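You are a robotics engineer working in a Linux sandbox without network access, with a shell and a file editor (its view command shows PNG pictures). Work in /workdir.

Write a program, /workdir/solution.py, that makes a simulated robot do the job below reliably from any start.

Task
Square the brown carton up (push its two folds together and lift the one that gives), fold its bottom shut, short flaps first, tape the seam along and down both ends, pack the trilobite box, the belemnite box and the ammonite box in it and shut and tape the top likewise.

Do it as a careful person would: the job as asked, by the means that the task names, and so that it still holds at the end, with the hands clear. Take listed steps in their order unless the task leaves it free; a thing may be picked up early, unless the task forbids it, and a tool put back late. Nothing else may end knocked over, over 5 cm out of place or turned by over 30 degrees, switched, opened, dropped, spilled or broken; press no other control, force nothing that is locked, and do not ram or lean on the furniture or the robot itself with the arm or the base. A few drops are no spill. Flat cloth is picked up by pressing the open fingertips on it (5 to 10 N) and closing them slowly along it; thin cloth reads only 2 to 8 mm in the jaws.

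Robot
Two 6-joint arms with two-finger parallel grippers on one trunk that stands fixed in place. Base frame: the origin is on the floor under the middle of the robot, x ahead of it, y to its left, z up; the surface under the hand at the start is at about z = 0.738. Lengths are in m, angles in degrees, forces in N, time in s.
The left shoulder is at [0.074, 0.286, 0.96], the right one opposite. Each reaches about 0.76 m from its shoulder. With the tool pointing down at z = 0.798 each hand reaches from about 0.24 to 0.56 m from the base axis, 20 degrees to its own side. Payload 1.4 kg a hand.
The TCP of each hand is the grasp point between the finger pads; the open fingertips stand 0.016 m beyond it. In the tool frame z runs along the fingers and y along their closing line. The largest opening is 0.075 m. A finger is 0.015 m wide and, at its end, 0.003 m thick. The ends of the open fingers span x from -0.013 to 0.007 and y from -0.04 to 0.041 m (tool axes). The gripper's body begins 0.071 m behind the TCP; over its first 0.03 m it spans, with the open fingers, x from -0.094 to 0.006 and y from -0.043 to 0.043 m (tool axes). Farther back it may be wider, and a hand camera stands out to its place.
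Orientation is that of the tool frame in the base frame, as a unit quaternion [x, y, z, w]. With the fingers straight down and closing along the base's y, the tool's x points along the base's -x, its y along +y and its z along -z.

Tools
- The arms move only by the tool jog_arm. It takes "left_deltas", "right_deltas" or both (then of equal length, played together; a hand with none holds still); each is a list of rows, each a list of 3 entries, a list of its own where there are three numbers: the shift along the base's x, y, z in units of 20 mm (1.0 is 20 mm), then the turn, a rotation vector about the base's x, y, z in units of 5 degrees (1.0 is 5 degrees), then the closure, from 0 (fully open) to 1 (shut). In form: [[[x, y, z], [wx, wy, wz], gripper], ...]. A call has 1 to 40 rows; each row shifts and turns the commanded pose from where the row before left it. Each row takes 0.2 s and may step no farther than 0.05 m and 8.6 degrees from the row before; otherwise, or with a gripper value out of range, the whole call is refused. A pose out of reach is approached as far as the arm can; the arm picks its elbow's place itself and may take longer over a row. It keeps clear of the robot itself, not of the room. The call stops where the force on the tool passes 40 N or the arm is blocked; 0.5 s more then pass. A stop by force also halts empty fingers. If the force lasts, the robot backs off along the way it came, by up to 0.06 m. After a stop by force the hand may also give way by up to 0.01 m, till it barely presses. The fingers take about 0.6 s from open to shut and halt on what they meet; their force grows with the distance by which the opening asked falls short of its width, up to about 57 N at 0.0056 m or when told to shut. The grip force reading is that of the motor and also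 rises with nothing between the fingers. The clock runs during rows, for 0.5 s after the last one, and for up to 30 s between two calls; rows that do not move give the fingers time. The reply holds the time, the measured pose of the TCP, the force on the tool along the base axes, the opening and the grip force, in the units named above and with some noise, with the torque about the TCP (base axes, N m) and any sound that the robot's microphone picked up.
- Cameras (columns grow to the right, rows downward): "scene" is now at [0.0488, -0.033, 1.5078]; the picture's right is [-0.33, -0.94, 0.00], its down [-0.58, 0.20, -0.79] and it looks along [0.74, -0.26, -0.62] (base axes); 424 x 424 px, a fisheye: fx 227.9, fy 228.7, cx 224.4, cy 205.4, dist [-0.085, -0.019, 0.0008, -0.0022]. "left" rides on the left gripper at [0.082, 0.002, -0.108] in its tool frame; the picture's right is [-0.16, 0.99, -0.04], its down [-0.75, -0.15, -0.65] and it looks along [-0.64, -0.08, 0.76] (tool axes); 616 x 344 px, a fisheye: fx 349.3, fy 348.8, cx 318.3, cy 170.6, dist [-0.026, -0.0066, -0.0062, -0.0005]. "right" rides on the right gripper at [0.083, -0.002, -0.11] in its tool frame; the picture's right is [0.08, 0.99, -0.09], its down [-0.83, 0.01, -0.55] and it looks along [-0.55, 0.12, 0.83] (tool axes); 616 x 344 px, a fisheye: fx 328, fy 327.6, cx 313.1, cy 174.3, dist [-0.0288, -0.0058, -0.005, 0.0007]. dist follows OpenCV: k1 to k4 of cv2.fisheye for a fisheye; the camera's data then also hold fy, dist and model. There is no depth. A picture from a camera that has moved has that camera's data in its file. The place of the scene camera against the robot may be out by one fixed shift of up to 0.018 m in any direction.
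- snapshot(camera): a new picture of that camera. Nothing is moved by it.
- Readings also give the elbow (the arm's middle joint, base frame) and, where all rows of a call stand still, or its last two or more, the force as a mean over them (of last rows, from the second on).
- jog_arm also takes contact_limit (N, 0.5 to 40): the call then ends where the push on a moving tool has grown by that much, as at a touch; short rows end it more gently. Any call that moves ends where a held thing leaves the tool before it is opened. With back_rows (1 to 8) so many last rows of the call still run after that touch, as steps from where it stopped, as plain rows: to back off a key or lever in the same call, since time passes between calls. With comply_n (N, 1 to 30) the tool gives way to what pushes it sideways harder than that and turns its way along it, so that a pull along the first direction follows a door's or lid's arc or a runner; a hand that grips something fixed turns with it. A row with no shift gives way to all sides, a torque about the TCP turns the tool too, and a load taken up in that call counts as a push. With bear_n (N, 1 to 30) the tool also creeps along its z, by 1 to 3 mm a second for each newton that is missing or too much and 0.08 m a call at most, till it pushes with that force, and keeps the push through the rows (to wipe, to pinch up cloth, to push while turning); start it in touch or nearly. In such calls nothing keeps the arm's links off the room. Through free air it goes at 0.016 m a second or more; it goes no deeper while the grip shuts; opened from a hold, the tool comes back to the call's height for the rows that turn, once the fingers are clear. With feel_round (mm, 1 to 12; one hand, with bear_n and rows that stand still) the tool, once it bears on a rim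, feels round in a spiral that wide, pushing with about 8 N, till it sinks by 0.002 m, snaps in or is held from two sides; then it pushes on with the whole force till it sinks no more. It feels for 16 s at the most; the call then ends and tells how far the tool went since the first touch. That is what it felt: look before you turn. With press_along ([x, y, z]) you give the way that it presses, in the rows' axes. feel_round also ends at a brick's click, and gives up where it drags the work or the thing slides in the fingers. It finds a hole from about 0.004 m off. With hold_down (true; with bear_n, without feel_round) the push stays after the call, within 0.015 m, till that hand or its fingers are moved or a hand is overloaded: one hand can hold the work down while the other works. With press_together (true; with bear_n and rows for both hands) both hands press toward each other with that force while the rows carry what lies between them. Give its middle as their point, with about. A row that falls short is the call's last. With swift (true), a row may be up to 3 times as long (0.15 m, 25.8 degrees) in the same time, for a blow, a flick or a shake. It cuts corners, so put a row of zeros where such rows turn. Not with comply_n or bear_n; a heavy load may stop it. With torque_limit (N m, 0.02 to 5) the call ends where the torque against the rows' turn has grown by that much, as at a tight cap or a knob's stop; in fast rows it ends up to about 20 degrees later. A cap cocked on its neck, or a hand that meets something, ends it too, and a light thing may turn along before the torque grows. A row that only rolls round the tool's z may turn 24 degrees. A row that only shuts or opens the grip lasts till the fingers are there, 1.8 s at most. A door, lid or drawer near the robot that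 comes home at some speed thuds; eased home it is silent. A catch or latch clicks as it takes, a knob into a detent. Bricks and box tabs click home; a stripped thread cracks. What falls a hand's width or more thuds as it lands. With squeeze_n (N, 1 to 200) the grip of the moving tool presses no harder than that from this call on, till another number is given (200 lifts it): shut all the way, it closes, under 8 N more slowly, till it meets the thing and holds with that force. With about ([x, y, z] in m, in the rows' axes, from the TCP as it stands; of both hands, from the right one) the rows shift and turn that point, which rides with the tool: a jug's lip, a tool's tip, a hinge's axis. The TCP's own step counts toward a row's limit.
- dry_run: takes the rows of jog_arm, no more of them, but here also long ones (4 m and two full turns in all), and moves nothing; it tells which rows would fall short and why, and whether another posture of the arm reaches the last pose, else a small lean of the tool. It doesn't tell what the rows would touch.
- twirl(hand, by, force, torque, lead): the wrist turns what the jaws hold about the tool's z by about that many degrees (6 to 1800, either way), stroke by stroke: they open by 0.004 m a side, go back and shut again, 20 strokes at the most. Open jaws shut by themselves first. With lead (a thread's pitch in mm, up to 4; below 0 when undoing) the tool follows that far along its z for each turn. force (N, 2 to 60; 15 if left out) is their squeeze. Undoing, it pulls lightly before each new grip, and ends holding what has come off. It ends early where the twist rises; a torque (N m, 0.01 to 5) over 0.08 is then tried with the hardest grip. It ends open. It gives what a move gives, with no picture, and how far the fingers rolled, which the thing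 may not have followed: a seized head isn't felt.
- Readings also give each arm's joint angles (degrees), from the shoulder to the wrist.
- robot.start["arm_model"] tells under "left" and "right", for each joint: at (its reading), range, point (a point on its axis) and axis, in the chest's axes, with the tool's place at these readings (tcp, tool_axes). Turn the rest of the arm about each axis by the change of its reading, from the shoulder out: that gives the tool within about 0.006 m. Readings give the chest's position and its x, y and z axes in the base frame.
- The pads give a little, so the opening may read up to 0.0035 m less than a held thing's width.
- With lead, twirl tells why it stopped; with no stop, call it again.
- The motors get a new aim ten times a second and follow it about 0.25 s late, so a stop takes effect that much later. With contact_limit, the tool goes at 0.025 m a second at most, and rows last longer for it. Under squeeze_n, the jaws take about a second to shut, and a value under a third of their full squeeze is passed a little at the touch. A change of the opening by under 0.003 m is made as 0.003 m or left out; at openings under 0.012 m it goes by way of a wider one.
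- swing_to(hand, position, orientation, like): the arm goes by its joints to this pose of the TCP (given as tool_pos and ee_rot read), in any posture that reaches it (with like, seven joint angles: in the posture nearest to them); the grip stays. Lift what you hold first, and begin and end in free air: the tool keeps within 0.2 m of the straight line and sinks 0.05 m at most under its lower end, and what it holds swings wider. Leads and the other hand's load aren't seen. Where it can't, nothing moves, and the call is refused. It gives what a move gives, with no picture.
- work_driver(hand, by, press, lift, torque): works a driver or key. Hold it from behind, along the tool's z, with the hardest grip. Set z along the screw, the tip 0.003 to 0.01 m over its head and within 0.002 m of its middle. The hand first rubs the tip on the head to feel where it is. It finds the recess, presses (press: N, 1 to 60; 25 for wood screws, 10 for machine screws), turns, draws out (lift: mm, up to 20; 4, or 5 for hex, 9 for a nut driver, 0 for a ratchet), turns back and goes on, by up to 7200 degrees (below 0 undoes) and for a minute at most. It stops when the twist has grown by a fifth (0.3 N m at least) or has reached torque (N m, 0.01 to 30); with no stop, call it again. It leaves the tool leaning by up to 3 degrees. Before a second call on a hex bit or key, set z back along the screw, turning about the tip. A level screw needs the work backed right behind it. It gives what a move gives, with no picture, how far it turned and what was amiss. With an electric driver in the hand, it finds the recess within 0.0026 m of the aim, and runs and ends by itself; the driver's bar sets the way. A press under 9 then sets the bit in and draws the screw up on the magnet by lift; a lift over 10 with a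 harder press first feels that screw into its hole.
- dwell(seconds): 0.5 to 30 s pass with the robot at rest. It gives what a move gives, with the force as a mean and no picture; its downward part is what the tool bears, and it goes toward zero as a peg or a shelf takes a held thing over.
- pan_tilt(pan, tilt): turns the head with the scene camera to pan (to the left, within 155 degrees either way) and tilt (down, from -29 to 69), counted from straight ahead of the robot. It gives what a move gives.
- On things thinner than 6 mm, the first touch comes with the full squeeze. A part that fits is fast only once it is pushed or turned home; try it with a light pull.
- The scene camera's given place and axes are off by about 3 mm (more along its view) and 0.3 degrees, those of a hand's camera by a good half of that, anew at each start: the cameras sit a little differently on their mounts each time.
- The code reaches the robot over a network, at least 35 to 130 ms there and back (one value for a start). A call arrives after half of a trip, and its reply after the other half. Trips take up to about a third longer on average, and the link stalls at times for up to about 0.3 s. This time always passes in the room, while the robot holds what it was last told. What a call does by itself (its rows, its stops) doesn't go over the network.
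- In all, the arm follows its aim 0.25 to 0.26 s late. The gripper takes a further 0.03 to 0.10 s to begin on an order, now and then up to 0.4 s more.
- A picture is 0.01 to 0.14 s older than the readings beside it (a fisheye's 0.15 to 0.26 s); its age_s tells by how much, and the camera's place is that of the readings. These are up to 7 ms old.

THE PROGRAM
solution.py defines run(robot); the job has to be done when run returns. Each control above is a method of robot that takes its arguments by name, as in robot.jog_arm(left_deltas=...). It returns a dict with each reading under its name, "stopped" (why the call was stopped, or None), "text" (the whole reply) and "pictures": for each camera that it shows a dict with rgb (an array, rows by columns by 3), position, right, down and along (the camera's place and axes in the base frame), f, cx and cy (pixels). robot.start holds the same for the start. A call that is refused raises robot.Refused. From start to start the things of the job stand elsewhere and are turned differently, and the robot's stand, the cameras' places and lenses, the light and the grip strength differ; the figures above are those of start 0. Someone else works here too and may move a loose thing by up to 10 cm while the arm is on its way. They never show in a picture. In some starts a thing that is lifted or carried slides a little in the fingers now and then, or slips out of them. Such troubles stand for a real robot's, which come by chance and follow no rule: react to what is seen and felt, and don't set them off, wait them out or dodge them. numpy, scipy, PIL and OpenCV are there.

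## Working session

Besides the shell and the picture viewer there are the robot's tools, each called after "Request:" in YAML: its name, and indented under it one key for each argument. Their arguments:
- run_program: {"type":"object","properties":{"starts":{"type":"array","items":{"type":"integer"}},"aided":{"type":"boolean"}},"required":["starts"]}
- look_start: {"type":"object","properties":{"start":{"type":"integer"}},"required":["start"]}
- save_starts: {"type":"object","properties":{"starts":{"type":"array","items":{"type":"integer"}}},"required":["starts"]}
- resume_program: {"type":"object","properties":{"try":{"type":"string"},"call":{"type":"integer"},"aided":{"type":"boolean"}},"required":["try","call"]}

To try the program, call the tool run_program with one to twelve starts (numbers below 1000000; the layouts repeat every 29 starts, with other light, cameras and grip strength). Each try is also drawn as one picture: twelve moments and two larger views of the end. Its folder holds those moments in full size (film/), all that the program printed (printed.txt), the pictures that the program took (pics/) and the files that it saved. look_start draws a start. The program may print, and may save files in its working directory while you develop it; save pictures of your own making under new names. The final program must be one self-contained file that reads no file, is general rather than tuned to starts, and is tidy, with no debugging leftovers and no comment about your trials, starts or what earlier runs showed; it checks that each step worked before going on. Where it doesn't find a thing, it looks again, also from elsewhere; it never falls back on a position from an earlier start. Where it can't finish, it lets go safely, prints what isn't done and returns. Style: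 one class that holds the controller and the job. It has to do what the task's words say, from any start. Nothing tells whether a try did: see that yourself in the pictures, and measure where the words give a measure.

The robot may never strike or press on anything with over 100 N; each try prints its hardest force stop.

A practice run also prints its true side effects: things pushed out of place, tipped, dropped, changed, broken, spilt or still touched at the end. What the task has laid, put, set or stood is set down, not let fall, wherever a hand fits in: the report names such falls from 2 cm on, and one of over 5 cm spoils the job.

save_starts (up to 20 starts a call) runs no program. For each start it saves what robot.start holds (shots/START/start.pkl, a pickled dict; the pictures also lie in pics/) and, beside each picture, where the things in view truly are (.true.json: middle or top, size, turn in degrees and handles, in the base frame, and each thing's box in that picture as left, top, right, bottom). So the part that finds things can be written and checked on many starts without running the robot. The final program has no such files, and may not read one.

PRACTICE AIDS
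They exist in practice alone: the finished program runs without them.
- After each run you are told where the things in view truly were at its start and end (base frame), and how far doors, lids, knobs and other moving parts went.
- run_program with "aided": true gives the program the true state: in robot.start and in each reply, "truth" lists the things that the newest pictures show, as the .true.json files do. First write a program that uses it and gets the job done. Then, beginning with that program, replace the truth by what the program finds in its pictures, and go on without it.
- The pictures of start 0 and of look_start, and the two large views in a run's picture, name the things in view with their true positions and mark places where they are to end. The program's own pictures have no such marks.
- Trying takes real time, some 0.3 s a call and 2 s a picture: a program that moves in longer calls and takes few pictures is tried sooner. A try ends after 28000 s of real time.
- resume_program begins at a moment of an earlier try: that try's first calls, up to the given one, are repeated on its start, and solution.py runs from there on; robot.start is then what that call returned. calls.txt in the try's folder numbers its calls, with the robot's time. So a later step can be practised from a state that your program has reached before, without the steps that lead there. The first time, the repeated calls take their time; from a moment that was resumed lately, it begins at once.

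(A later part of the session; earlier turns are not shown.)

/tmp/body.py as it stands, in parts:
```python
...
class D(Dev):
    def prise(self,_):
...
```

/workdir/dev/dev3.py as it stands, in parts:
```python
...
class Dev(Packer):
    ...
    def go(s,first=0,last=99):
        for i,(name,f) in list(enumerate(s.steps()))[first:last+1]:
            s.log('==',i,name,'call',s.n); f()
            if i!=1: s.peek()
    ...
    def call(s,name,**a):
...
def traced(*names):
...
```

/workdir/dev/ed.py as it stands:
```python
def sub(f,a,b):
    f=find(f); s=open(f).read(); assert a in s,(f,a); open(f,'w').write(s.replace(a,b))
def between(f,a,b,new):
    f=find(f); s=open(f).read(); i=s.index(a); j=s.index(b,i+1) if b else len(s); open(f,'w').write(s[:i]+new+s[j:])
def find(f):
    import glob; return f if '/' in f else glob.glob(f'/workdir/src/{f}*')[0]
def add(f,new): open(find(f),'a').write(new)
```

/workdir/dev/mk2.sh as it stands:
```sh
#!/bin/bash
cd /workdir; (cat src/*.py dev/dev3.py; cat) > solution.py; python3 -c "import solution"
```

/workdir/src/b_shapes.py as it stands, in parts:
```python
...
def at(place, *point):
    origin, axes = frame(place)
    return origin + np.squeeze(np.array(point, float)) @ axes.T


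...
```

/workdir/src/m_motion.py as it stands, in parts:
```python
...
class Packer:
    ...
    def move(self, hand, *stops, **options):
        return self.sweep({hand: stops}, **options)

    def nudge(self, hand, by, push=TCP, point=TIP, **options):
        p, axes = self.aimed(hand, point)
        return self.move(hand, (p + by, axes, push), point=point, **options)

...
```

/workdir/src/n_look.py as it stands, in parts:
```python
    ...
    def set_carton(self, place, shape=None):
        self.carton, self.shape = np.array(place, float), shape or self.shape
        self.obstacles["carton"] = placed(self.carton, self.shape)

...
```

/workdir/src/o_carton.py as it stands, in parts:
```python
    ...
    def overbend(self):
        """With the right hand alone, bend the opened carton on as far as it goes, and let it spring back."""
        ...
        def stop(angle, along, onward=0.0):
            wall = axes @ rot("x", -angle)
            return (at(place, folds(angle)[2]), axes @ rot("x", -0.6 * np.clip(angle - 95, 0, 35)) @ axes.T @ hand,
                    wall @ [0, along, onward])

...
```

Request:
resume_program:
  try: "054_start17"
  call: 92
  aided: true

```text
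start 17: the program ran to its end; ended at 219 s after 54 calls; force stops 0; side effects: none; picture: runs/059_start17/film.png
truly, at the start (base frame, m): brown carton middle [0.4, -0.171, 0.749], turned -100.0 degrees; trilobite box middle [0.297, 0.035, 0.773], turned 91.0 degrees; brown carton inside top [0.361, -0.163, 0.821], turned -100.0 degrees; belemnite box middle [0.461, 0.043, 0.773], turned -99.0 degrees; ammonite box middle [0.377, 0.035, 0.773], turned 169.0 degrees; brown carton front bottom flap middle [0.32, -0.156, 0.749], turned to 0.0 degrees (shut 90.0, open 0.0); brown carton left bottom flap middle [0.329, -0.127, 0.755], turned to 0.0 degrees (shut 90.0, open 0.0); brown carton back bottom flap middle [0.295, -0.294, 0.758], turned to 0.0 degrees (shut 90.0, open 0.0); brown carton left wall middle [0.405, -0.141, 0.755], turned to 2.0 degrees (shut 90.0, open 0.0); brown carton back wall middle [0.375, -0.308, 0.758], turned to 178.0 degrees (shut 90.0, open 0.0); brown carton front top flap middle [0.48, -0.185, 0.749], turned to 0.0 degrees (shut 90.0, open 0.0); brown carton left top flap middle [0.481, -0.155, 0.755], turned to 0.0 degrees (shut 90.0, open 0.0); brown carton back top flap middle [0.455, -0.323, 0.758], turned to 0.0 degrees (shut 90.0, open 0.0); loan board middle [0.377, 0.035, 0.753], turned 90.0 degrees; carton leaflet middle [0.721, -0.25, 0.88], turned -82.0 degrees; red tape gun middle [0.407, -0.552, 0.776], turned -6.0 degrees
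truly, at the end (base frame, m): brown carton middle [0.406, -0.139, 0.749], turned -82.0 degrees; trilobite box middle [0.297, 0.035, 0.773], turned 91.0 degrees; brown carton inside top [0.367, -0.144, 0.821], turned -82.0 degrees; belemnite box middle [0.461, 0.043, 0.773], turned -99.0 degrees; ammonite box middle [0.377, 0.035, 0.773], turned 169.0 degrees; brown carton right wall middle [0.422, -0.254, 0.819], turned to 77.9 degrees (shut 90.0, open 0.0); brown carton left wall middle [0.394, -0.052, 0.82], turned to 77.9 degrees (shut 90.0, open 0.0); brown carton right bottom flap middle [0.345, -0.264, 0.819], turned to 1.3 degrees (shut 90.0, open 0.0); brown carton left bottom flap middle [0.318, -0.063, 0.82], turned to 0.0 degrees (shut 90.0, open 0.0); loan board middle [0.377, 0.035, 0.753], turned 90.0 degrees; brown carton left top flap middle [0.471, -0.043, 0.82], turned to 2.4 degrees (shut 90.0, open 0.0); brown carton right top flap middle [0.499, -0.243, 0.819], turned to -0.0 degrees (shut 90.0, open 0.0); brown carton back wall middle [0.41, -0.167, 0.89], turned to 102.1 degrees (shut 90.0, open 0.0); brown carton back bottom flap middle [0.33, -0.178, 0.89], turned to 0.0 degrees (shut 90.0, open 0.0); brown carton front bottom flap middle [0.326, -0.15, 0.749], turned to 0.3 degrees (shut 90.0, open 0.0); brown carton back top flap middle [0.491, -0.156, 0.89], turned to 0.0 degrees (shut 90.0, open 0.0)
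truly, parts that move: brown carton front bottom flap turns from 90 (shut) to 0 (open) degrees: 0 at the start, 0 to 0.3 on the way, 0.3 at the end; brown carton left bottom flap turns from 90 (shut) to 0 (open) degrees: 0 at the start, 0 to 0 on the way, 0 at the end; brown carton back bottom flap turns from 90 (shut) to 0 (open) degrees: 0 at the start, 0 to 0 on the way, 0 at the end; brown carton left wall turns from 90 (shut) to 0 (open) degrees: 2 at the start, 2 to 81.6 on the way, 77.9 at the end; brown carton back wall turns from 90 (shut) to 0 (open) degrees: 178 at the start, 98.4 to 178 on the way, 102.1 at the end; brown carton front top flap turns from 90 (shut) to 0 (open) degrees: 0 at the start, 0 to 0 on the way, 0 at the end; brown carton left top flap turns from 90 (shut) to 0 (open) degrees: 0 at the start, 0 to 2.4 on the way, 2.4 at the end; brown carton back top flap turns from 90 (shut) to 0 (open) degrees: 0 at the start, 0 to 0 on the way, 0 at the end
```

```bash
cd /workdir && dev/lg 'RES|STOP'
```

```text
RES (0, -0.3, 1) 4 0 rise [0,17,0] ['[-32,-2,2]', '[-35,-3,3]'] ['[-34,-2,16]', '[-35,-2,4]'] 78.3 73.5 [0.4,-2.2,-0.7] [0.6,4.4,-0.3] 
RES (0, -0.64, 1) 4 1 rise [-3,17,0] ['[-32,-2,-1]', '[-37,-3,5]'] ['[-33,-1,30]', '[-35,-5,6]'] 73.1 60.0 [0.5,-2.5,0] [1.1,5.2,-0.5] 
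RES (0, -0.64, 1) 7 0 rise [0,36,0] ['[-31,-2,8]', '[-38,-3,7]'] ['[-29,-1,23]', '[-34,-5,-10]'] 67.1 54.1 [1.3,-5.3,0.2] [1.4,7.7,-0.6] 
RES (0.3, -0.3, 1) 4 0 rise [0,16,0] ['[-35,1,4]', '[-36,-3,8]'] ['[-34,1,31]', '[-35,-3,9]'] 65.9 60.8 [1.3,-3.5,-1.8] [2.5,6.2,-0.8] 
RES (-0.3, -0.3, 1) 4 0 rise [0,18,0] ['[-31,-2,7]', '[-36,-2,8]'] ['[-33,-1,20]', '[-35,-2,8]'] 68.0 63.6 [0.9,-2,-0.5] [2.1,5.3,0] 
RES (-0.3, -0.64, 1) 4 0 rise [1,18,0] ['[-32,-1,2]', '[-33,-3,6]'] ['[-33,0,8]', '[-32,-2,7]'] 72.0 69.6 [1,-2.4,1] [2.6,6.1,-0.7] 
RES (0.3, -0.64, 1) 4 0 rise [0,19,0] ['[-34,1,-4]', '[-33,-2,3]'] ['[-34,1,15]', '[-33,-2,4]'] 78.2 73.0 [0.7,-3,-0.3] [2.5,6.5,-1.2] 
RES (0, -1.2, 1) 4 0 rise [3,16,0] ['[-34,-1,-4]', '[-34,-2,3]'] ['[-34,-1,-2]', '[-34,-3,3]'] 80.8 79.3 [0.8,-2.4,2.1] [3.7,7,-1.4] 
RES (-0.3, -1.2, 1) 4 0 rise [4,14,0] ['[-30,-1,-4]', '[-32,-3,3]'] ['[-30,0,-4]', '[-32,-2,3]'] 81.6 80.6 [0.7,-2.6,2.4] [1.3,5.5,-0.4] 
```

```bash
cd /workdir && sed -n '/^def run/,$p' runs/031*/solution.py | cut -c1-220; sed -E 's/ q\[[^]]*\]//g; s/ [eF]\[[^]]*\]//g; s/ w0//g; s/[lr] \[[^]]*\]//g' runs/031*/log.txt | cut -c1-120 | grep lw; grep -h -o 't[0-9]* \|lw=[0-9]*' runs/030*/log.txt | tr '\n' ' '
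```

```text
def run(robot):
    d=Dev(robot,'030',56); l,r='left','right'; d.strict=False
    T=0.747
    W=lambda:d.truth['brown carton left wall']['now']
    C=d.truth['brown carton']; Rc=rot('z',C['yaw']+90); s=-Rc[:,1]; f=Rc[:,0]
    B=A(C['centre'])+0.1*s; B[2]=T+.004
    u=lambda th:np.cos(np.radians(th))*s+np.sin(np.radians(th))*Z
    RR=d.aimed(r)[1]
    d.move(r,*[(B+.14*u(th),RR,-2.5*Z+.8*s) for th in (137,140,143,146)]); d.see('over')
    B=A(d.truth['brown carton']['centre'])+0.1*s; B[2]=T+.004
    d.move(r,*[(B+.14*u(th),RR,-1.5*Z) for th in range(140,95,-8)]); d.nudge(r,.04*Z,step=.01); d.see('rel'); d.log('!',W()); d.mark()
    C=d.truth['brown carton']; Rc=rot('z',C['yaw']+90); s=-Rc[:,1]; f=Rc[:,0]
    M=A(C['centre'])+.072*Z-.028*f
    def R(h,pitch): return Rc@rot('y',pitch)@rot('z',-SIDE[h]*-20)@rot('x',SIDE[h]*35)@DOWN
    def both(M,gap,F,pitch=0,step=.01): d.play({h:d.line(h,[(M+SIDE[h]*(.1035+gap)*s,R(h,pitch),-SIDE[h]*F*s)],step=step) for h in SIDE})
    d.play({h:d.arc(h,M+SIDE[h]*.125*s+.13*Z,R(h,-20)) for h in SIDE})
    both(M,.015,0,-20,.02); both(M,0,3.5,-20); d.see('grip'); d.mark()
    both(M+.06*Z,0,3.5,-20); d.see('60')
    both(M+.12*Z,0,3.5,-20); d.see('120')
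    both(M+.12*Z,0,3.5,15); d.see('pitch')
    both(M+.12*Z,0,2,15); d.see('2N')
    d.mark(); d.done()
57 t55   lw=135
59 t57   C=[398,-183,749,-101,0] lw=103
60 t58   C=[398,-183,749,-102,0] lw=85
65 t64  |   C=[400,-182,750,-102,0] lw=89
68 t67  |   C=[374,-172,796,-99,20] lw=83
70 t69  |   C=[338,-166,863,-99,48] lw=82 ftf=1
t47  lw=98 t48  lw=96 t50  t52  lw=133 lw=134 t56  lw=100 t58  lw=79 t  
```

```bash
cd /workdir
cat > /tmp/e.py <<'E'
from ed import *
between('o_','        self.move("right", *[stop(angle, 4, 0.6) for angle in range(100','        self.set_carton(np.r_[at(place, 0, -0.012','''        self.move("right", *[stop(angle, 4, 0.6) for angle in range(100, 131, 5)], *[stop(angle, 2.4, 1.4) for angle in (135, 140, 143, 146, 146)])
        self.move("right", stop(146, 3.5, 2.5))
        self.call("dwell", seconds=15)
        self.move("right", *[stop(angle, 1.5, 0.6) for angle in range(140, 85, -6)])
        self.nudge("right", 0.06 * Z, step=0.01)
''')
E
dev/py /tmp/e.py; dev/mk2.sh <<'E'
traced('plan_fold','plan_box','choose_spot','lay_strip','prise')
def run(robot):
    d=Dev(robot,'052',75); d.prise(.0092) and d.overbend(); d.call('dwell',seconds=3); d.go(3,3)
E
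```

```text
(no output)
```

Request:
resume_program:
  try: "052_start17"
  call: 75
  aided: true

```text
start 17: the program ran to its end; ended at 200 s after 25 calls; force stops 0; side effects: none; picture: runs/060_start17/film.png
truly, at the start (base frame, m): brown carton middle [0.4, -0.171, 0.749], turned -100.0 degrees; trilobite box middle [0.297, 0.035, 0.773], turned 91.0 degrees; brown carton inside top [0.361, -0.163, 0.821], turned -100.0 degrees; belemnite box middle [0.461, 0.043, 0.773], turned -99.0 degrees; ammonite box middle [0.377, 0.035, 0.773], turned 169.0 degrees; brown carton front bottom flap middle [0.32, -0.156, 0.749], turned to 0.0 degrees (shut 90.0, open 0.0); brown carton left bottom flap middle [0.329, -0.127, 0.755], turned to 0.0 degrees (shut 90.0, open 0.0); brown carton back bottom flap middle [0.295, -0.294, 0.758], turned to 0.0 degrees (shut 90.0, open 0.0); brown carton left wall middle [0.405, -0.141, 0.755], turned to 2.0 degrees (shut 90.0, open 0.0); brown carton back wall middle [0.375, -0.308, 0.758], turned to 178.0 degrees (shut 90.0, open 0.0); brown carton front top flap middle [0.48, -0.185, 0.749], turned to 0.0 degrees (shut 90.0, open 0.0); brown carton left top flap middle [0.481, -0.155, 0.755], turned to 0.0 degrees (shut 90.0, open 0.0); brown carton back top flap middle [0.455, -0.323, 0.758], turned to 0.0 degrees (shut 90.0, open 0.0); loan board middle [0.377, 0.035, 0.753], turned 90.0 degrees; carton leaflet middle [0.721, -0.25, 0.88], turned -82.0 degrees; red tape gun middle [0.407, -0.552, 0.776], turned -6.0 degrees
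truly, at the end (base frame, m): brown carton middle [0.385, -0.156, 0.749], turned -88.0 degrees; trilobite box middle [0.297, 0.035, 0.773], turned 91.0 degrees; brown carton inside top [0.346, -0.157, 0.821], turned -88.0 degrees; belemnite box middle [0.461, 0.043, 0.773], turned -99.0 degrees; ammonite box middle [0.377, 0.035, 0.773], turned 169.0 degrees; brown carton left wall middle [0.383, -0.067, 0.82], turned to 79.1 degrees (shut 90.0, open 0.0); brown carton left top flap middle [0.46, -0.066, 0.82], turned to 1.2 degrees (shut 90.0, open 0.0); brown carton back wall middle [0.386, -0.182, 0.89], turned to 100.9 degrees (shut 90.0, open 0.0); brown carton back top flap middle [0.467, -0.18, 0.89], turned to 0.0 degrees (shut 90.0, open 0.0); brown carton right top flap middle [0.466, -0.269, 0.819], turned to -0.0 degrees (shut 90.0, open 0.0); brown carton right wall middle [0.388, -0.271, 0.82], turned to 79.1 degrees (shut 90.0, open 0.0); brown carton left bottom flap middle [0.305, -0.069, 0.82], turned to 0.0 degrees (shut 90.0, open 0.0); brown carton back bottom flap middle [0.304, -0.184, 0.89], turned to 0.0 degrees (shut 90.0, open 0.0); brown carton right bottom flap middle [0.311, -0.273, 0.819], turned to -0.0 degrees (shut 90.0, open 0.0); brown carton front top flap middle [0.466, -0.154, 0.749], turned to 0.0 degrees (shut 90.0, open 0.0); loan board middle [0.377, 0.035, 0.753], turned 90.0 degrees
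truly, parts that move: brown carton front bottom flap turns from 90 (shut) to 0 (open) degrees: 0 at the start, 0 to 0.1 on the way, 0 at the end; brown carton left bottom flap turns from 90 (shut) to 0 (open) degrees: 0 at the start, 0 to 0 on the way, 0 at the end; brown carton back bottom flap turns from 90 (shut) to 0 (open) degrees: 0 at the start, 0 to 0 on the way, 0 at the end; brown carton left wall turns from 90 (shut) to 0 (open) degrees: 2 at the start, 2 to 135 on the way, 79.1 at the end; brown carton back wall turns from 90 (shut) to 0 (open) degrees: 178 at the start, 45 to 178 on the way, 100.9 at the end; brown carton front top flap turns from 90 (shut) to 0 (open) degrees: 0 at the start, 0 to 0 on the way, 0 at the end; brown carton left top flap turns from 90 (shut) to 0 (open) degrees: 0 at the start, 0 to 5 on the way, 1.2 at the end; brown carton back top flap turns from 90 (shut) to 0 (open) degrees: 0 at the start, 0 to 0 on the way, 0 at the end
```

```bash
cd /workdir && dev/lg | grep -v '#.*[a-z] $' | tail -n +5
```

```text
80 t144 hug<prise l [388,-88,750] e[-1,-2,2] F[0,-3,0] | r [416,-425,754] e[-5,-1,-2] F[1,3,0] C=[405,-254,754,5,0]
 note 0.338 0.0034 0.00708
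81 t146 hug<prise l [388,-86,749] e[-2,0,2] F[1,-3,-1] | r [419,-424,757] e[-3,1,0] F[0,3,0] C=[406,-252,754,5,0]
 note 0.339 0.00258 0.0101
82 t150 unfold<prise l [387,-87,749] e[-3,-1,1] F[1,-6,-1] | r [417,-374,857] e[0,0,-2] F[0,6,-2] C=[402,-229,806,6,1] lw=51
 note 0.0304
83 t152 unfold<prise l [388,-85,749] e[-2,1,1] F[1,-3,-1] | r [403,-274,891] e[-4,-1,0] F[0,3,-3] C=[394,-180,822,4,1] lw=97 ltf=5
! prise True 
84 t153 overbend r [404,-276,889] e[-3,-3,0] F[1,1,-5] lw=96
85 t156 overbend l [386,34,918] e[8,1,0] C=[394,-180,820,4,0] lw=95 ltf=1
86 t159 overbend r [397,-189,850] e[0,-19,22] F[1,4,-15] C=[392,-136,800,4,0] lw=135
87 t159 overbend r [397,-189,850] e[0,-19,22] F[1,3,-17] 
89 t178 overbend r [409,-299,886] e[0,-4,-3] F[0,1,-1] C=[396,-184,821,4,0] lw=93
90 t179 overbend r [411,-299,948] e[2,-4,-2] C=[396,-185,821,4,0] lw=92
 track [400,-198,746,5] -> [400,-169,746,1] q0.90 true [396,-185,821,4,0]
== 3 turning its bottom up call 92
 note left 1
 note right 1
93 t187 travel<flank l [356,-36,837] e[-5,2,-8] | r [368,-326,845] e[0,0,0] 
 track [400,-169,746,1] -> [401,-183,746,8] q0.91 true [396,-185,821,4,0]
95 t190 hug<turn_over l [351,-93,817] e[-1,0,1] F[2,-6,-2] | r [375,-297,821] e[-4,1,-3] F[1,5,0] C=[398,-190,821,5,0] lw=88
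96 t197 hug<turn_over l [428,-122,949] e[-3,-15,13] F[0,0,0] | r [442,-298,944] e[-7,15,8] F[1,1,-1] C=[386,-169,820,2,0] lw=79
98 t200 hug<turn_over l [428,-81,897] e[-1,1,-5] | r [451,-340,903] e[-1,-2,1] 
 track [440,-210,746,5] -> [355,-154,746,-6] q0.88 true [386,-169,820,2,0]
```

```bash
cd /workdir && wc -l src/*.py
```

```text
  140 src/a_head.py
  115 src/b_shapes.py
  177 src/c_sight.py
   36 src/d_ways.py
  221 src/m_motion.py
  218 src/n_look.py
  222 src/o_carton.py
  213 src/p_tape.py
  137 src/q_pack.py
 1479 total
```

```bash
cd /workdir && cat src/a_head.py src/b_shapes.py
```

```text
import cv2
import numpy as np
from scipy.optimize import least_squares

# The arms: lengths in m, angles in degrees, torques in N m.
SIDE = {"left": -1.0, "right": 1.0}
MATE = {"left": "right", "right": "left"}
UPPER_ARM, FOREARM, WRIST = 0.264, np.array([0.245, 0.0, 0.06]), 0.074
HAND = np.array([0.044, 0.0, 0.1663])
JOINT_LOW = np.array([-120, -40, 28, -85, 8, -116.0])
JOINT_HIGH = np.array([120, 112, 170, 85, 172, 116.0])
COMPLIANCE = np.array([0.72, 0.72, 0.72, 5.7, 5.7, 5.7])
FLEX = np.array([0.0, 0.06, 0.15, 0.45, 0.9, 0.9])
FRICTION = np.array([0.45, 1.1, 0.75, 0.75, 0.8, 0.6])
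TIP = np.array([-0.003, 0.0, 0.016])
TCP = np.zeros(3)
CAMERA = np.array([0.082, 0.0, -0.109])
OPENING = 0.075
X, Y, Z = np.eye(3)


def rot(axis, degrees):
    """Rotation matrix (or an array of them) about a coordinate axis."""
    c, s = np.cos(np.radians(degrees)), np.sin(np.radians(degrees))
    i = "xyz".index(axis)
    j, k = (i + 1) % 3, (i + 2) % 3
    m = np.zeros(np.shape(degrees) + (3, 3))
    m[..., i, i], m[..., j, j], m[..., k, k], m[..., j, k], m[..., k, j] = 1, c, c, -s, s
    return m


DOWN = rot("y", 180)


def turn_by(vector):
    return cv2.Rodrigues(np.radians(np.asarray(vector, float)))[0]


def turn_of(matrix):
    return np.degrees(cv2.Rodrigues(matrix)[0].ravel())


def from_quaternion(q):
    length = np.linalg.norm(q[:3]) + 1e-12
    return turn_by(np.asarray(q[:3]) / length * np.degrees(2 * np.arctan2(length, q[3])))


def unit(v):
    return np.asarray(v, float) / np.linalg.norm(v, axis=-1, keepdims=True)


def wrap(degrees, period=360):
    return (degrees + period / 2) % period - period / 2


def heading(v):
    return np.degrees(np.arctan2(v[1], v[0]))


def shoulder(hand):
    return np.array([0.06, -0.3 * SIDE[hand], 0.96])


def inverse(hand, p, axes):
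    """Joint angles for tool poses."""
    side, fore = SIDE[hand], np.linalg.norm(FOREARM)
    w = p - axes @ HAND - shoulder(hand)
    yaw = np.degrees(np.arctan2(w[..., 1], w[..., 0]))
    m = rot("z", -yaw) @ axes @ rot("y", -90)
    pitch = np.arctan2(-m[..., 2, 0], m[..., 0, 0])
    r = np.hypot(w[..., 0], w[..., 1]) - 0.02 - WRIST * np.cos(pitch)
    z = w[..., 2] + WRIST * np.sin(pitch)
    cosine = (r * r + z * z - UPPER_ARM ** 2 - fore ** 2) / (2 * UPPER_ARM * fore)
    bend = np.arccos(np.clip(cosine, -1, 1))
    lift = np.degrees(np.arctan2(r, z) - np.arctan2(fore * np.sin(bend), UPPER_ARM + fore * np.cos(bend)))
    elbow = np.degrees(bend + np.arctan2(FOREARM[2], FOREARM[0]))
    return np.stack([side * yaw, lift, elbow, np.degrees(pitch) - lift - elbow + 90,
                     90 - side * np.degrees(np.arcsin(np.clip(m[..., 1, 0], -1, 1))),
                     side * np.degrees(np.arctan2(-m[..., 1, 2], m[..., 1, 1]))], -1)


def forward(hand, q):
    """Tool position and axes, with a point on each joint and its axis."""
    side = SIDE[hand]
    plane = rot("z", side * q[0])
    wrist = plane @ rot("y", q[1] + q[2] + q[3] - 90)
    axes = wrist @ rot("z", -side * (q[4] - 90)) @ rot("x", side * q[5]) @ rot("y", 90)
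    points = np.cumsum([shoulder(hand), 0.02 * plane[:, 0], plane @ rot("y", q[1]) @ Z * UPPER_ARM,
                        plane @ rot("y", q[1] + q[2] - 90) @ FOREARM, WRIST * wrist[:, 0], TCP], 0)
    hinges = np.array([side * Z, plane[:, 1], plane[:, 1], plane[:, 1], -side * wrist[:, 2], side * axes[:, 2]])
    return points[-1] + axes @ HAND, axes, points, hinges


def joint_margin(q):
    return np.minimum(q - JOINT_LOW, JOINT_HIGH - q).min(-1)


# Balls (x, y, z, radius in mm, tool axes) that fill a finger and the rest of a hand.
FINGER_BALLS = np.array([[-9, 1, 12, 3], [3, 1, 12, 3], [-22, 3, -5, 6], [1, 3, -5, 6], [-38, 7, -25, 10],
                         [-20, 7, -25, 10], [-2, 7, -25, 10], [-52, 11, -43, 13], [-28, 11, -43, 13],
                         [-4, 11, -43, 13], [-83, 12, -56, 12]]) / 1000
HAND_BALLS = np.array([[x, y, -76, 15] for x in (-81, -44, -7) for y in (-31, 0, 31)]
                      + [[-44, 0, z, 31] for z in (-110, -140, -170)]
                      + [[10, 0, -120, 12], [45, 0, -120, 12], [85, -8, -120, 21], [85, 8, -120, 21]]) / 1000
STAND = (np.array([0.0, 0.0, 0.828]), np.eye(3), np.array([0.175, 0.46, 0.028]))
POST = (np.array([0.0, 0.0, 1.2]), np.eye(3), np.array([0.07, 0.07, 0.36]))


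def arm_balls(hand, p, axes, opening=0.0, cargo=()):
    """Centres and radii of balls that fill the hand and the forearm in these poses; the fingertips come first."""
    q = inverse(hand, p, axes)
    finger = FINGER_BALLS + [0, opening / 2, 0, 0]
    balls = np.vstack([np.stack([finger, finger * [1, -1, 1, 1]], 1).reshape(-1, 4), HAND_BALLS, *cargo])
    plane = rot("z", SIDE[hand] * q[..., 0])
    link = plane @ rot("y", q[..., 1:4].sum(-1) - 90)
    knuckle = p - axes @ HAND
    wrist = knuckle - WRIST * link[..., 0]
    elbow = shoulder(hand) + 0.02 * plane[..., 0] + (plane @ rot("y", q[..., 1]))[..., 2] * UPPER_ARM
    arm = np.stack([knuckle + 0.06 * link[..., 2]] + [wrist + (elbow - wrist) * k for k in (0, 0.25, 0.5, 0.75, 1)], -2)
    return (np.concatenate([p[..., None, :] + balls[:, :3] @ np.swapaxes(axes, -1, -2), arm], -2),
            np.r_[balls[:, 3], [0.04] * 6])


def box_distance(points, box):
    centre, axes, half = box
    d = np.abs((points - centre) @ axes) - half
    return np.linalg.norm(np.maximum(d, 0), axis=-1) + np.minimum(d.max(-1), 0)


def grid(*ranges):
    return np.stack(np.meshgrid(*ranges, indexing="ij"), -1).reshape(-1, len(ranges))


# Small turns with their sizes, and a spread of the tool's orientations, from straight down to level.
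TILTS, TILTED = map(np.array, zip(*[(turn_by(spin), np.linalg.norm(spin)) for spin in grid(*[range(-14, 15, 7)] * 3)]))
STANCES = np.array([rot("z", way) @ rot("y", lean) @ rot("z", roll - way) @ DOWN for lean in range(0, 91, 8)
                    for way in np.arange(0, 360, 360 / int(1 + 40 * np.sin(np.radians(lean))))
                    for roll in range(0, 360, 15)])


# The things. The carton's x runs along its short walls and its y along its long walls, from the middle of its foot.
LONG, SHORT, WALL, FLAP, CARD = 0.2, 0.14, 0.091, 0.07, 0.0035
TUBE = WALL / 2 + FLAP + 0.001
UPENDED, UPRIGHT = WALL + FLAP + 0.001, WALL + CARD
FLAT = [(0.005 * Z, np.eye(3), np.array([TUBE - 0.001, (LONG + SHORT) / 2 - 0.002, 0.005]))]
FACES = {"left": Y, "right": -Y, "near": -X, "far": X}
CORNERS = np.array([[i, j, k] for i in (-1, 1) for j in (-1, 1) for k in (-1, 1)])
# The gun's x runs from its handle to its roller; z points up from its middle as it lies.
GUN_HEIGHT, GUN_WEIGHT = 0.029, 4.5
HANDLE, ROLL, ROLLER = np.array([[-0.092, -0.0175, 0], [0.034, 0.0075, 0], [0.141, -0.05, 0]])
GUN = [(HANDLE, np.eye(3), np.array([0.062, 0.011, 0.016])), (ROLLER, np.eye(3), np.array([0.011, 0.011, 0.027]))] + [
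    (ROLL, rot("z", turn), np.array([0.052, 0.0215, 0.025])) for turn in (0, 45, 90, 135)]
RED_PARTS = [(HANDLE, np.eye(3), np.array([0.062, 0.01, 0.016]))] + [
    (ROLL + 0.026 * Z, rot("z", turn), np.array([0.0365, 0.0098, 0.0002])) for turn in range(0, 180, 30)]
GUN_BALLS = np.array([[x, -0.0175, 0, 0.017] for x in (-0.138, -0.11, -0.08, -0.05)]
                     + [[0.034 + x, 0.0075 + y, 0, 0.028] for x in (-0.024, 0.024) for y in (-0.024, 0.024)]
                     + [[0.14, y, z, 0.014] for y in (-0.05, -0.025) for z in (-0.014, 0.014)])
LEAFLET = [(np.array([0.1, 0, 0.095]), rot("y", 18), np.array([0.065, 0.21, 0.15]))]
BOARD = [(0.007 * Z, np.eye(3), np.array([0.062, 0.14, 0.007]))]
TABLE = [(np.array([0.65, -0.2, -0.05]), np.eye(3), np.array([0.5, 1, 0.05]))]
# A box's place is the middle of its lid.
BOX_HEIGHT, BOARD_HEIGHT, BOX_WEIGHT = 0.036, 0.008, 1.1
BOX = [(-BOX_HEIGHT / 2 * Z, np.eye(3), np.array([0.04, 0.025, BOX_HEIGHT / 2]))]
SPECIMENS = {"trilobite": [-0.12, -0.02, 0.14], "belemnite": [-0.055, 0.1, -0.045], "ammonite": [0.26, -0.12, -0.14]}


def frame(place):
    """Origin and axes that belong to a place (x, y, z, heading)."""
    return np.array(place[:3], float), rot("z", place[3])


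def at(place, *point):
    origin, axes = frame(place)
    return origin + np.squeeze(np.array(point, float)) @ axes.T


def at_all(places, points):
    return places[:, None, :3] + points @ rot("z", -places[:, 3])


def placed(place, boxes):
    origin, axes = frame(place)
    return [(origin + axes @ centre, axes @ own, half) for centre, own, half in boxes]


def slab(start, end, across, half_width, half_thickness=0.002):
    along = unit(end - start)
    return ((start + end) / 2, np.stack([across, along, np.cross(across, along)], 1),
            np.array([half_width, np.linalg.norm(end - start) / 2, half_thickness]))


def folds(angle):
    """The folds of the lying carton, opened so far: lower left, lower right, upper right, upper left."""
    lower = np.array([[0, LONG / 2, CARD], [0, -LONG / 2, CARD]])
    return np.vstack([lower, lower[::-1] + SHORT * rot("x", -angle) @ -Y])


def lying_carton(angle):
    corners = folds(angle)
    return [slab(corners[i - 1], corners[i], X, TUBE - 0.001, CARD) for i in range(4)]


def flap_point(height, face, angle, radius, out=0.0):
    """A point of an upper flap, bent in so far, of the standing carton with its rim at this height."""
    normal, c, s = FACES[face], np.cos(np.radians(angle)), np.sin(np.radians(angle))
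    hinge = normal * [SHORT / 2, LONG / 2, 0] + (height - CARD * abs(normal[1])) * Z
    return hinge + radius * (c * Z - s * normal) + out * (c * normal + s * Z)


def standing_carton(height, flaps):
    """Its four flaps, then its four walls."""
    tops, walls = [], []
    for (face, normal), angle in zip(FACES.items(), flaps):
        across, half = np.cross(Z, normal), (LONG if normal[0] else SHORT) / 2
        tops.append(slab(*(flap_point(height, face, angle, r, CARD / 2) for r in (0, FLAP)), across, half - 0.004))
        hinge = flap_point(height, face, 0, 0, CARD / 2)
        walls.append(slab(hinge * [1, 1, 0], hinge, across, half))
    return tops + walls


def flat_outline():
    """Points on the outline of the flat carton's upper face, from its middle, and the outward normal at each."""
    middle, end = LONG / 2 - SHORT, -LONG / 2 - SHORT
    edges = [([-0.036, LONG / 2], [0.036, LONG / 2], Y), ([-0.039, end], [0.039, end], -Y)]
    for k in (-1, 1):
        edges += [([0.055 * k, LONG / 2 - CARD], [0.105 * k, LONG / 2 - CARD], Y),
                  ([0.055 * k, end + CARD], [0.108 * k, end + CARD], -Y),
                  ([(TUBE - CARD) * k, LONG / 2 - 0.012], [(TUBE - CARD) * k, middle + 0.012], k * X),
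                  ([0.055 * k, middle + CARD], [0.105 * k, middle + CARD], -Y),
                  ([0.055 * k, middle - CARD], [0.105 * k, middle - CARD], Y),
                  ([TUBE * k, middle - 0.012], [TUBE * k, end + 0.012], k * X)]
    runs = [np.linspace(a, b, int(np.hypot(*np.subtract(a, b)) / 0.012) + 1) for a, b, _ in edges]
    points = np.vstack(runs)
    return (np.c_[points, np.interp(points[:, 1], [middle, LONG / 2], [2 * CARD + 0.005, 2 * CARD])] + SHORT / 2 * Y,
            np.vstack([[edge[2]] * len(run) for edge, run in zip(edges, runs)]))


def ring(centre, radius, count=10):
    return centre + radius * rot("z", np.arange(count) * 360 / count)[:, :, 0]


def border(half_x, half_y, z=0.0, count=5):
    steps = np.linspace(-0.85, 0.85, count)
    return np.vstack([grid(steps * half_x, [-half_y, half_y], [z]), grid([-half_x, half_x], steps * half_y, [z])])



def apart(change):
    """About how far a thing's corners move with this change of its place."""
    return np.linalg.norm(np.r_[change[:2], change[3] / 700])


CELL = 0.005
MAP = grid(np.arange(170) * CELL + 0.05, np.arange(320) * CELL - 1.05, [0]).reshape(170, 320, 3)
```

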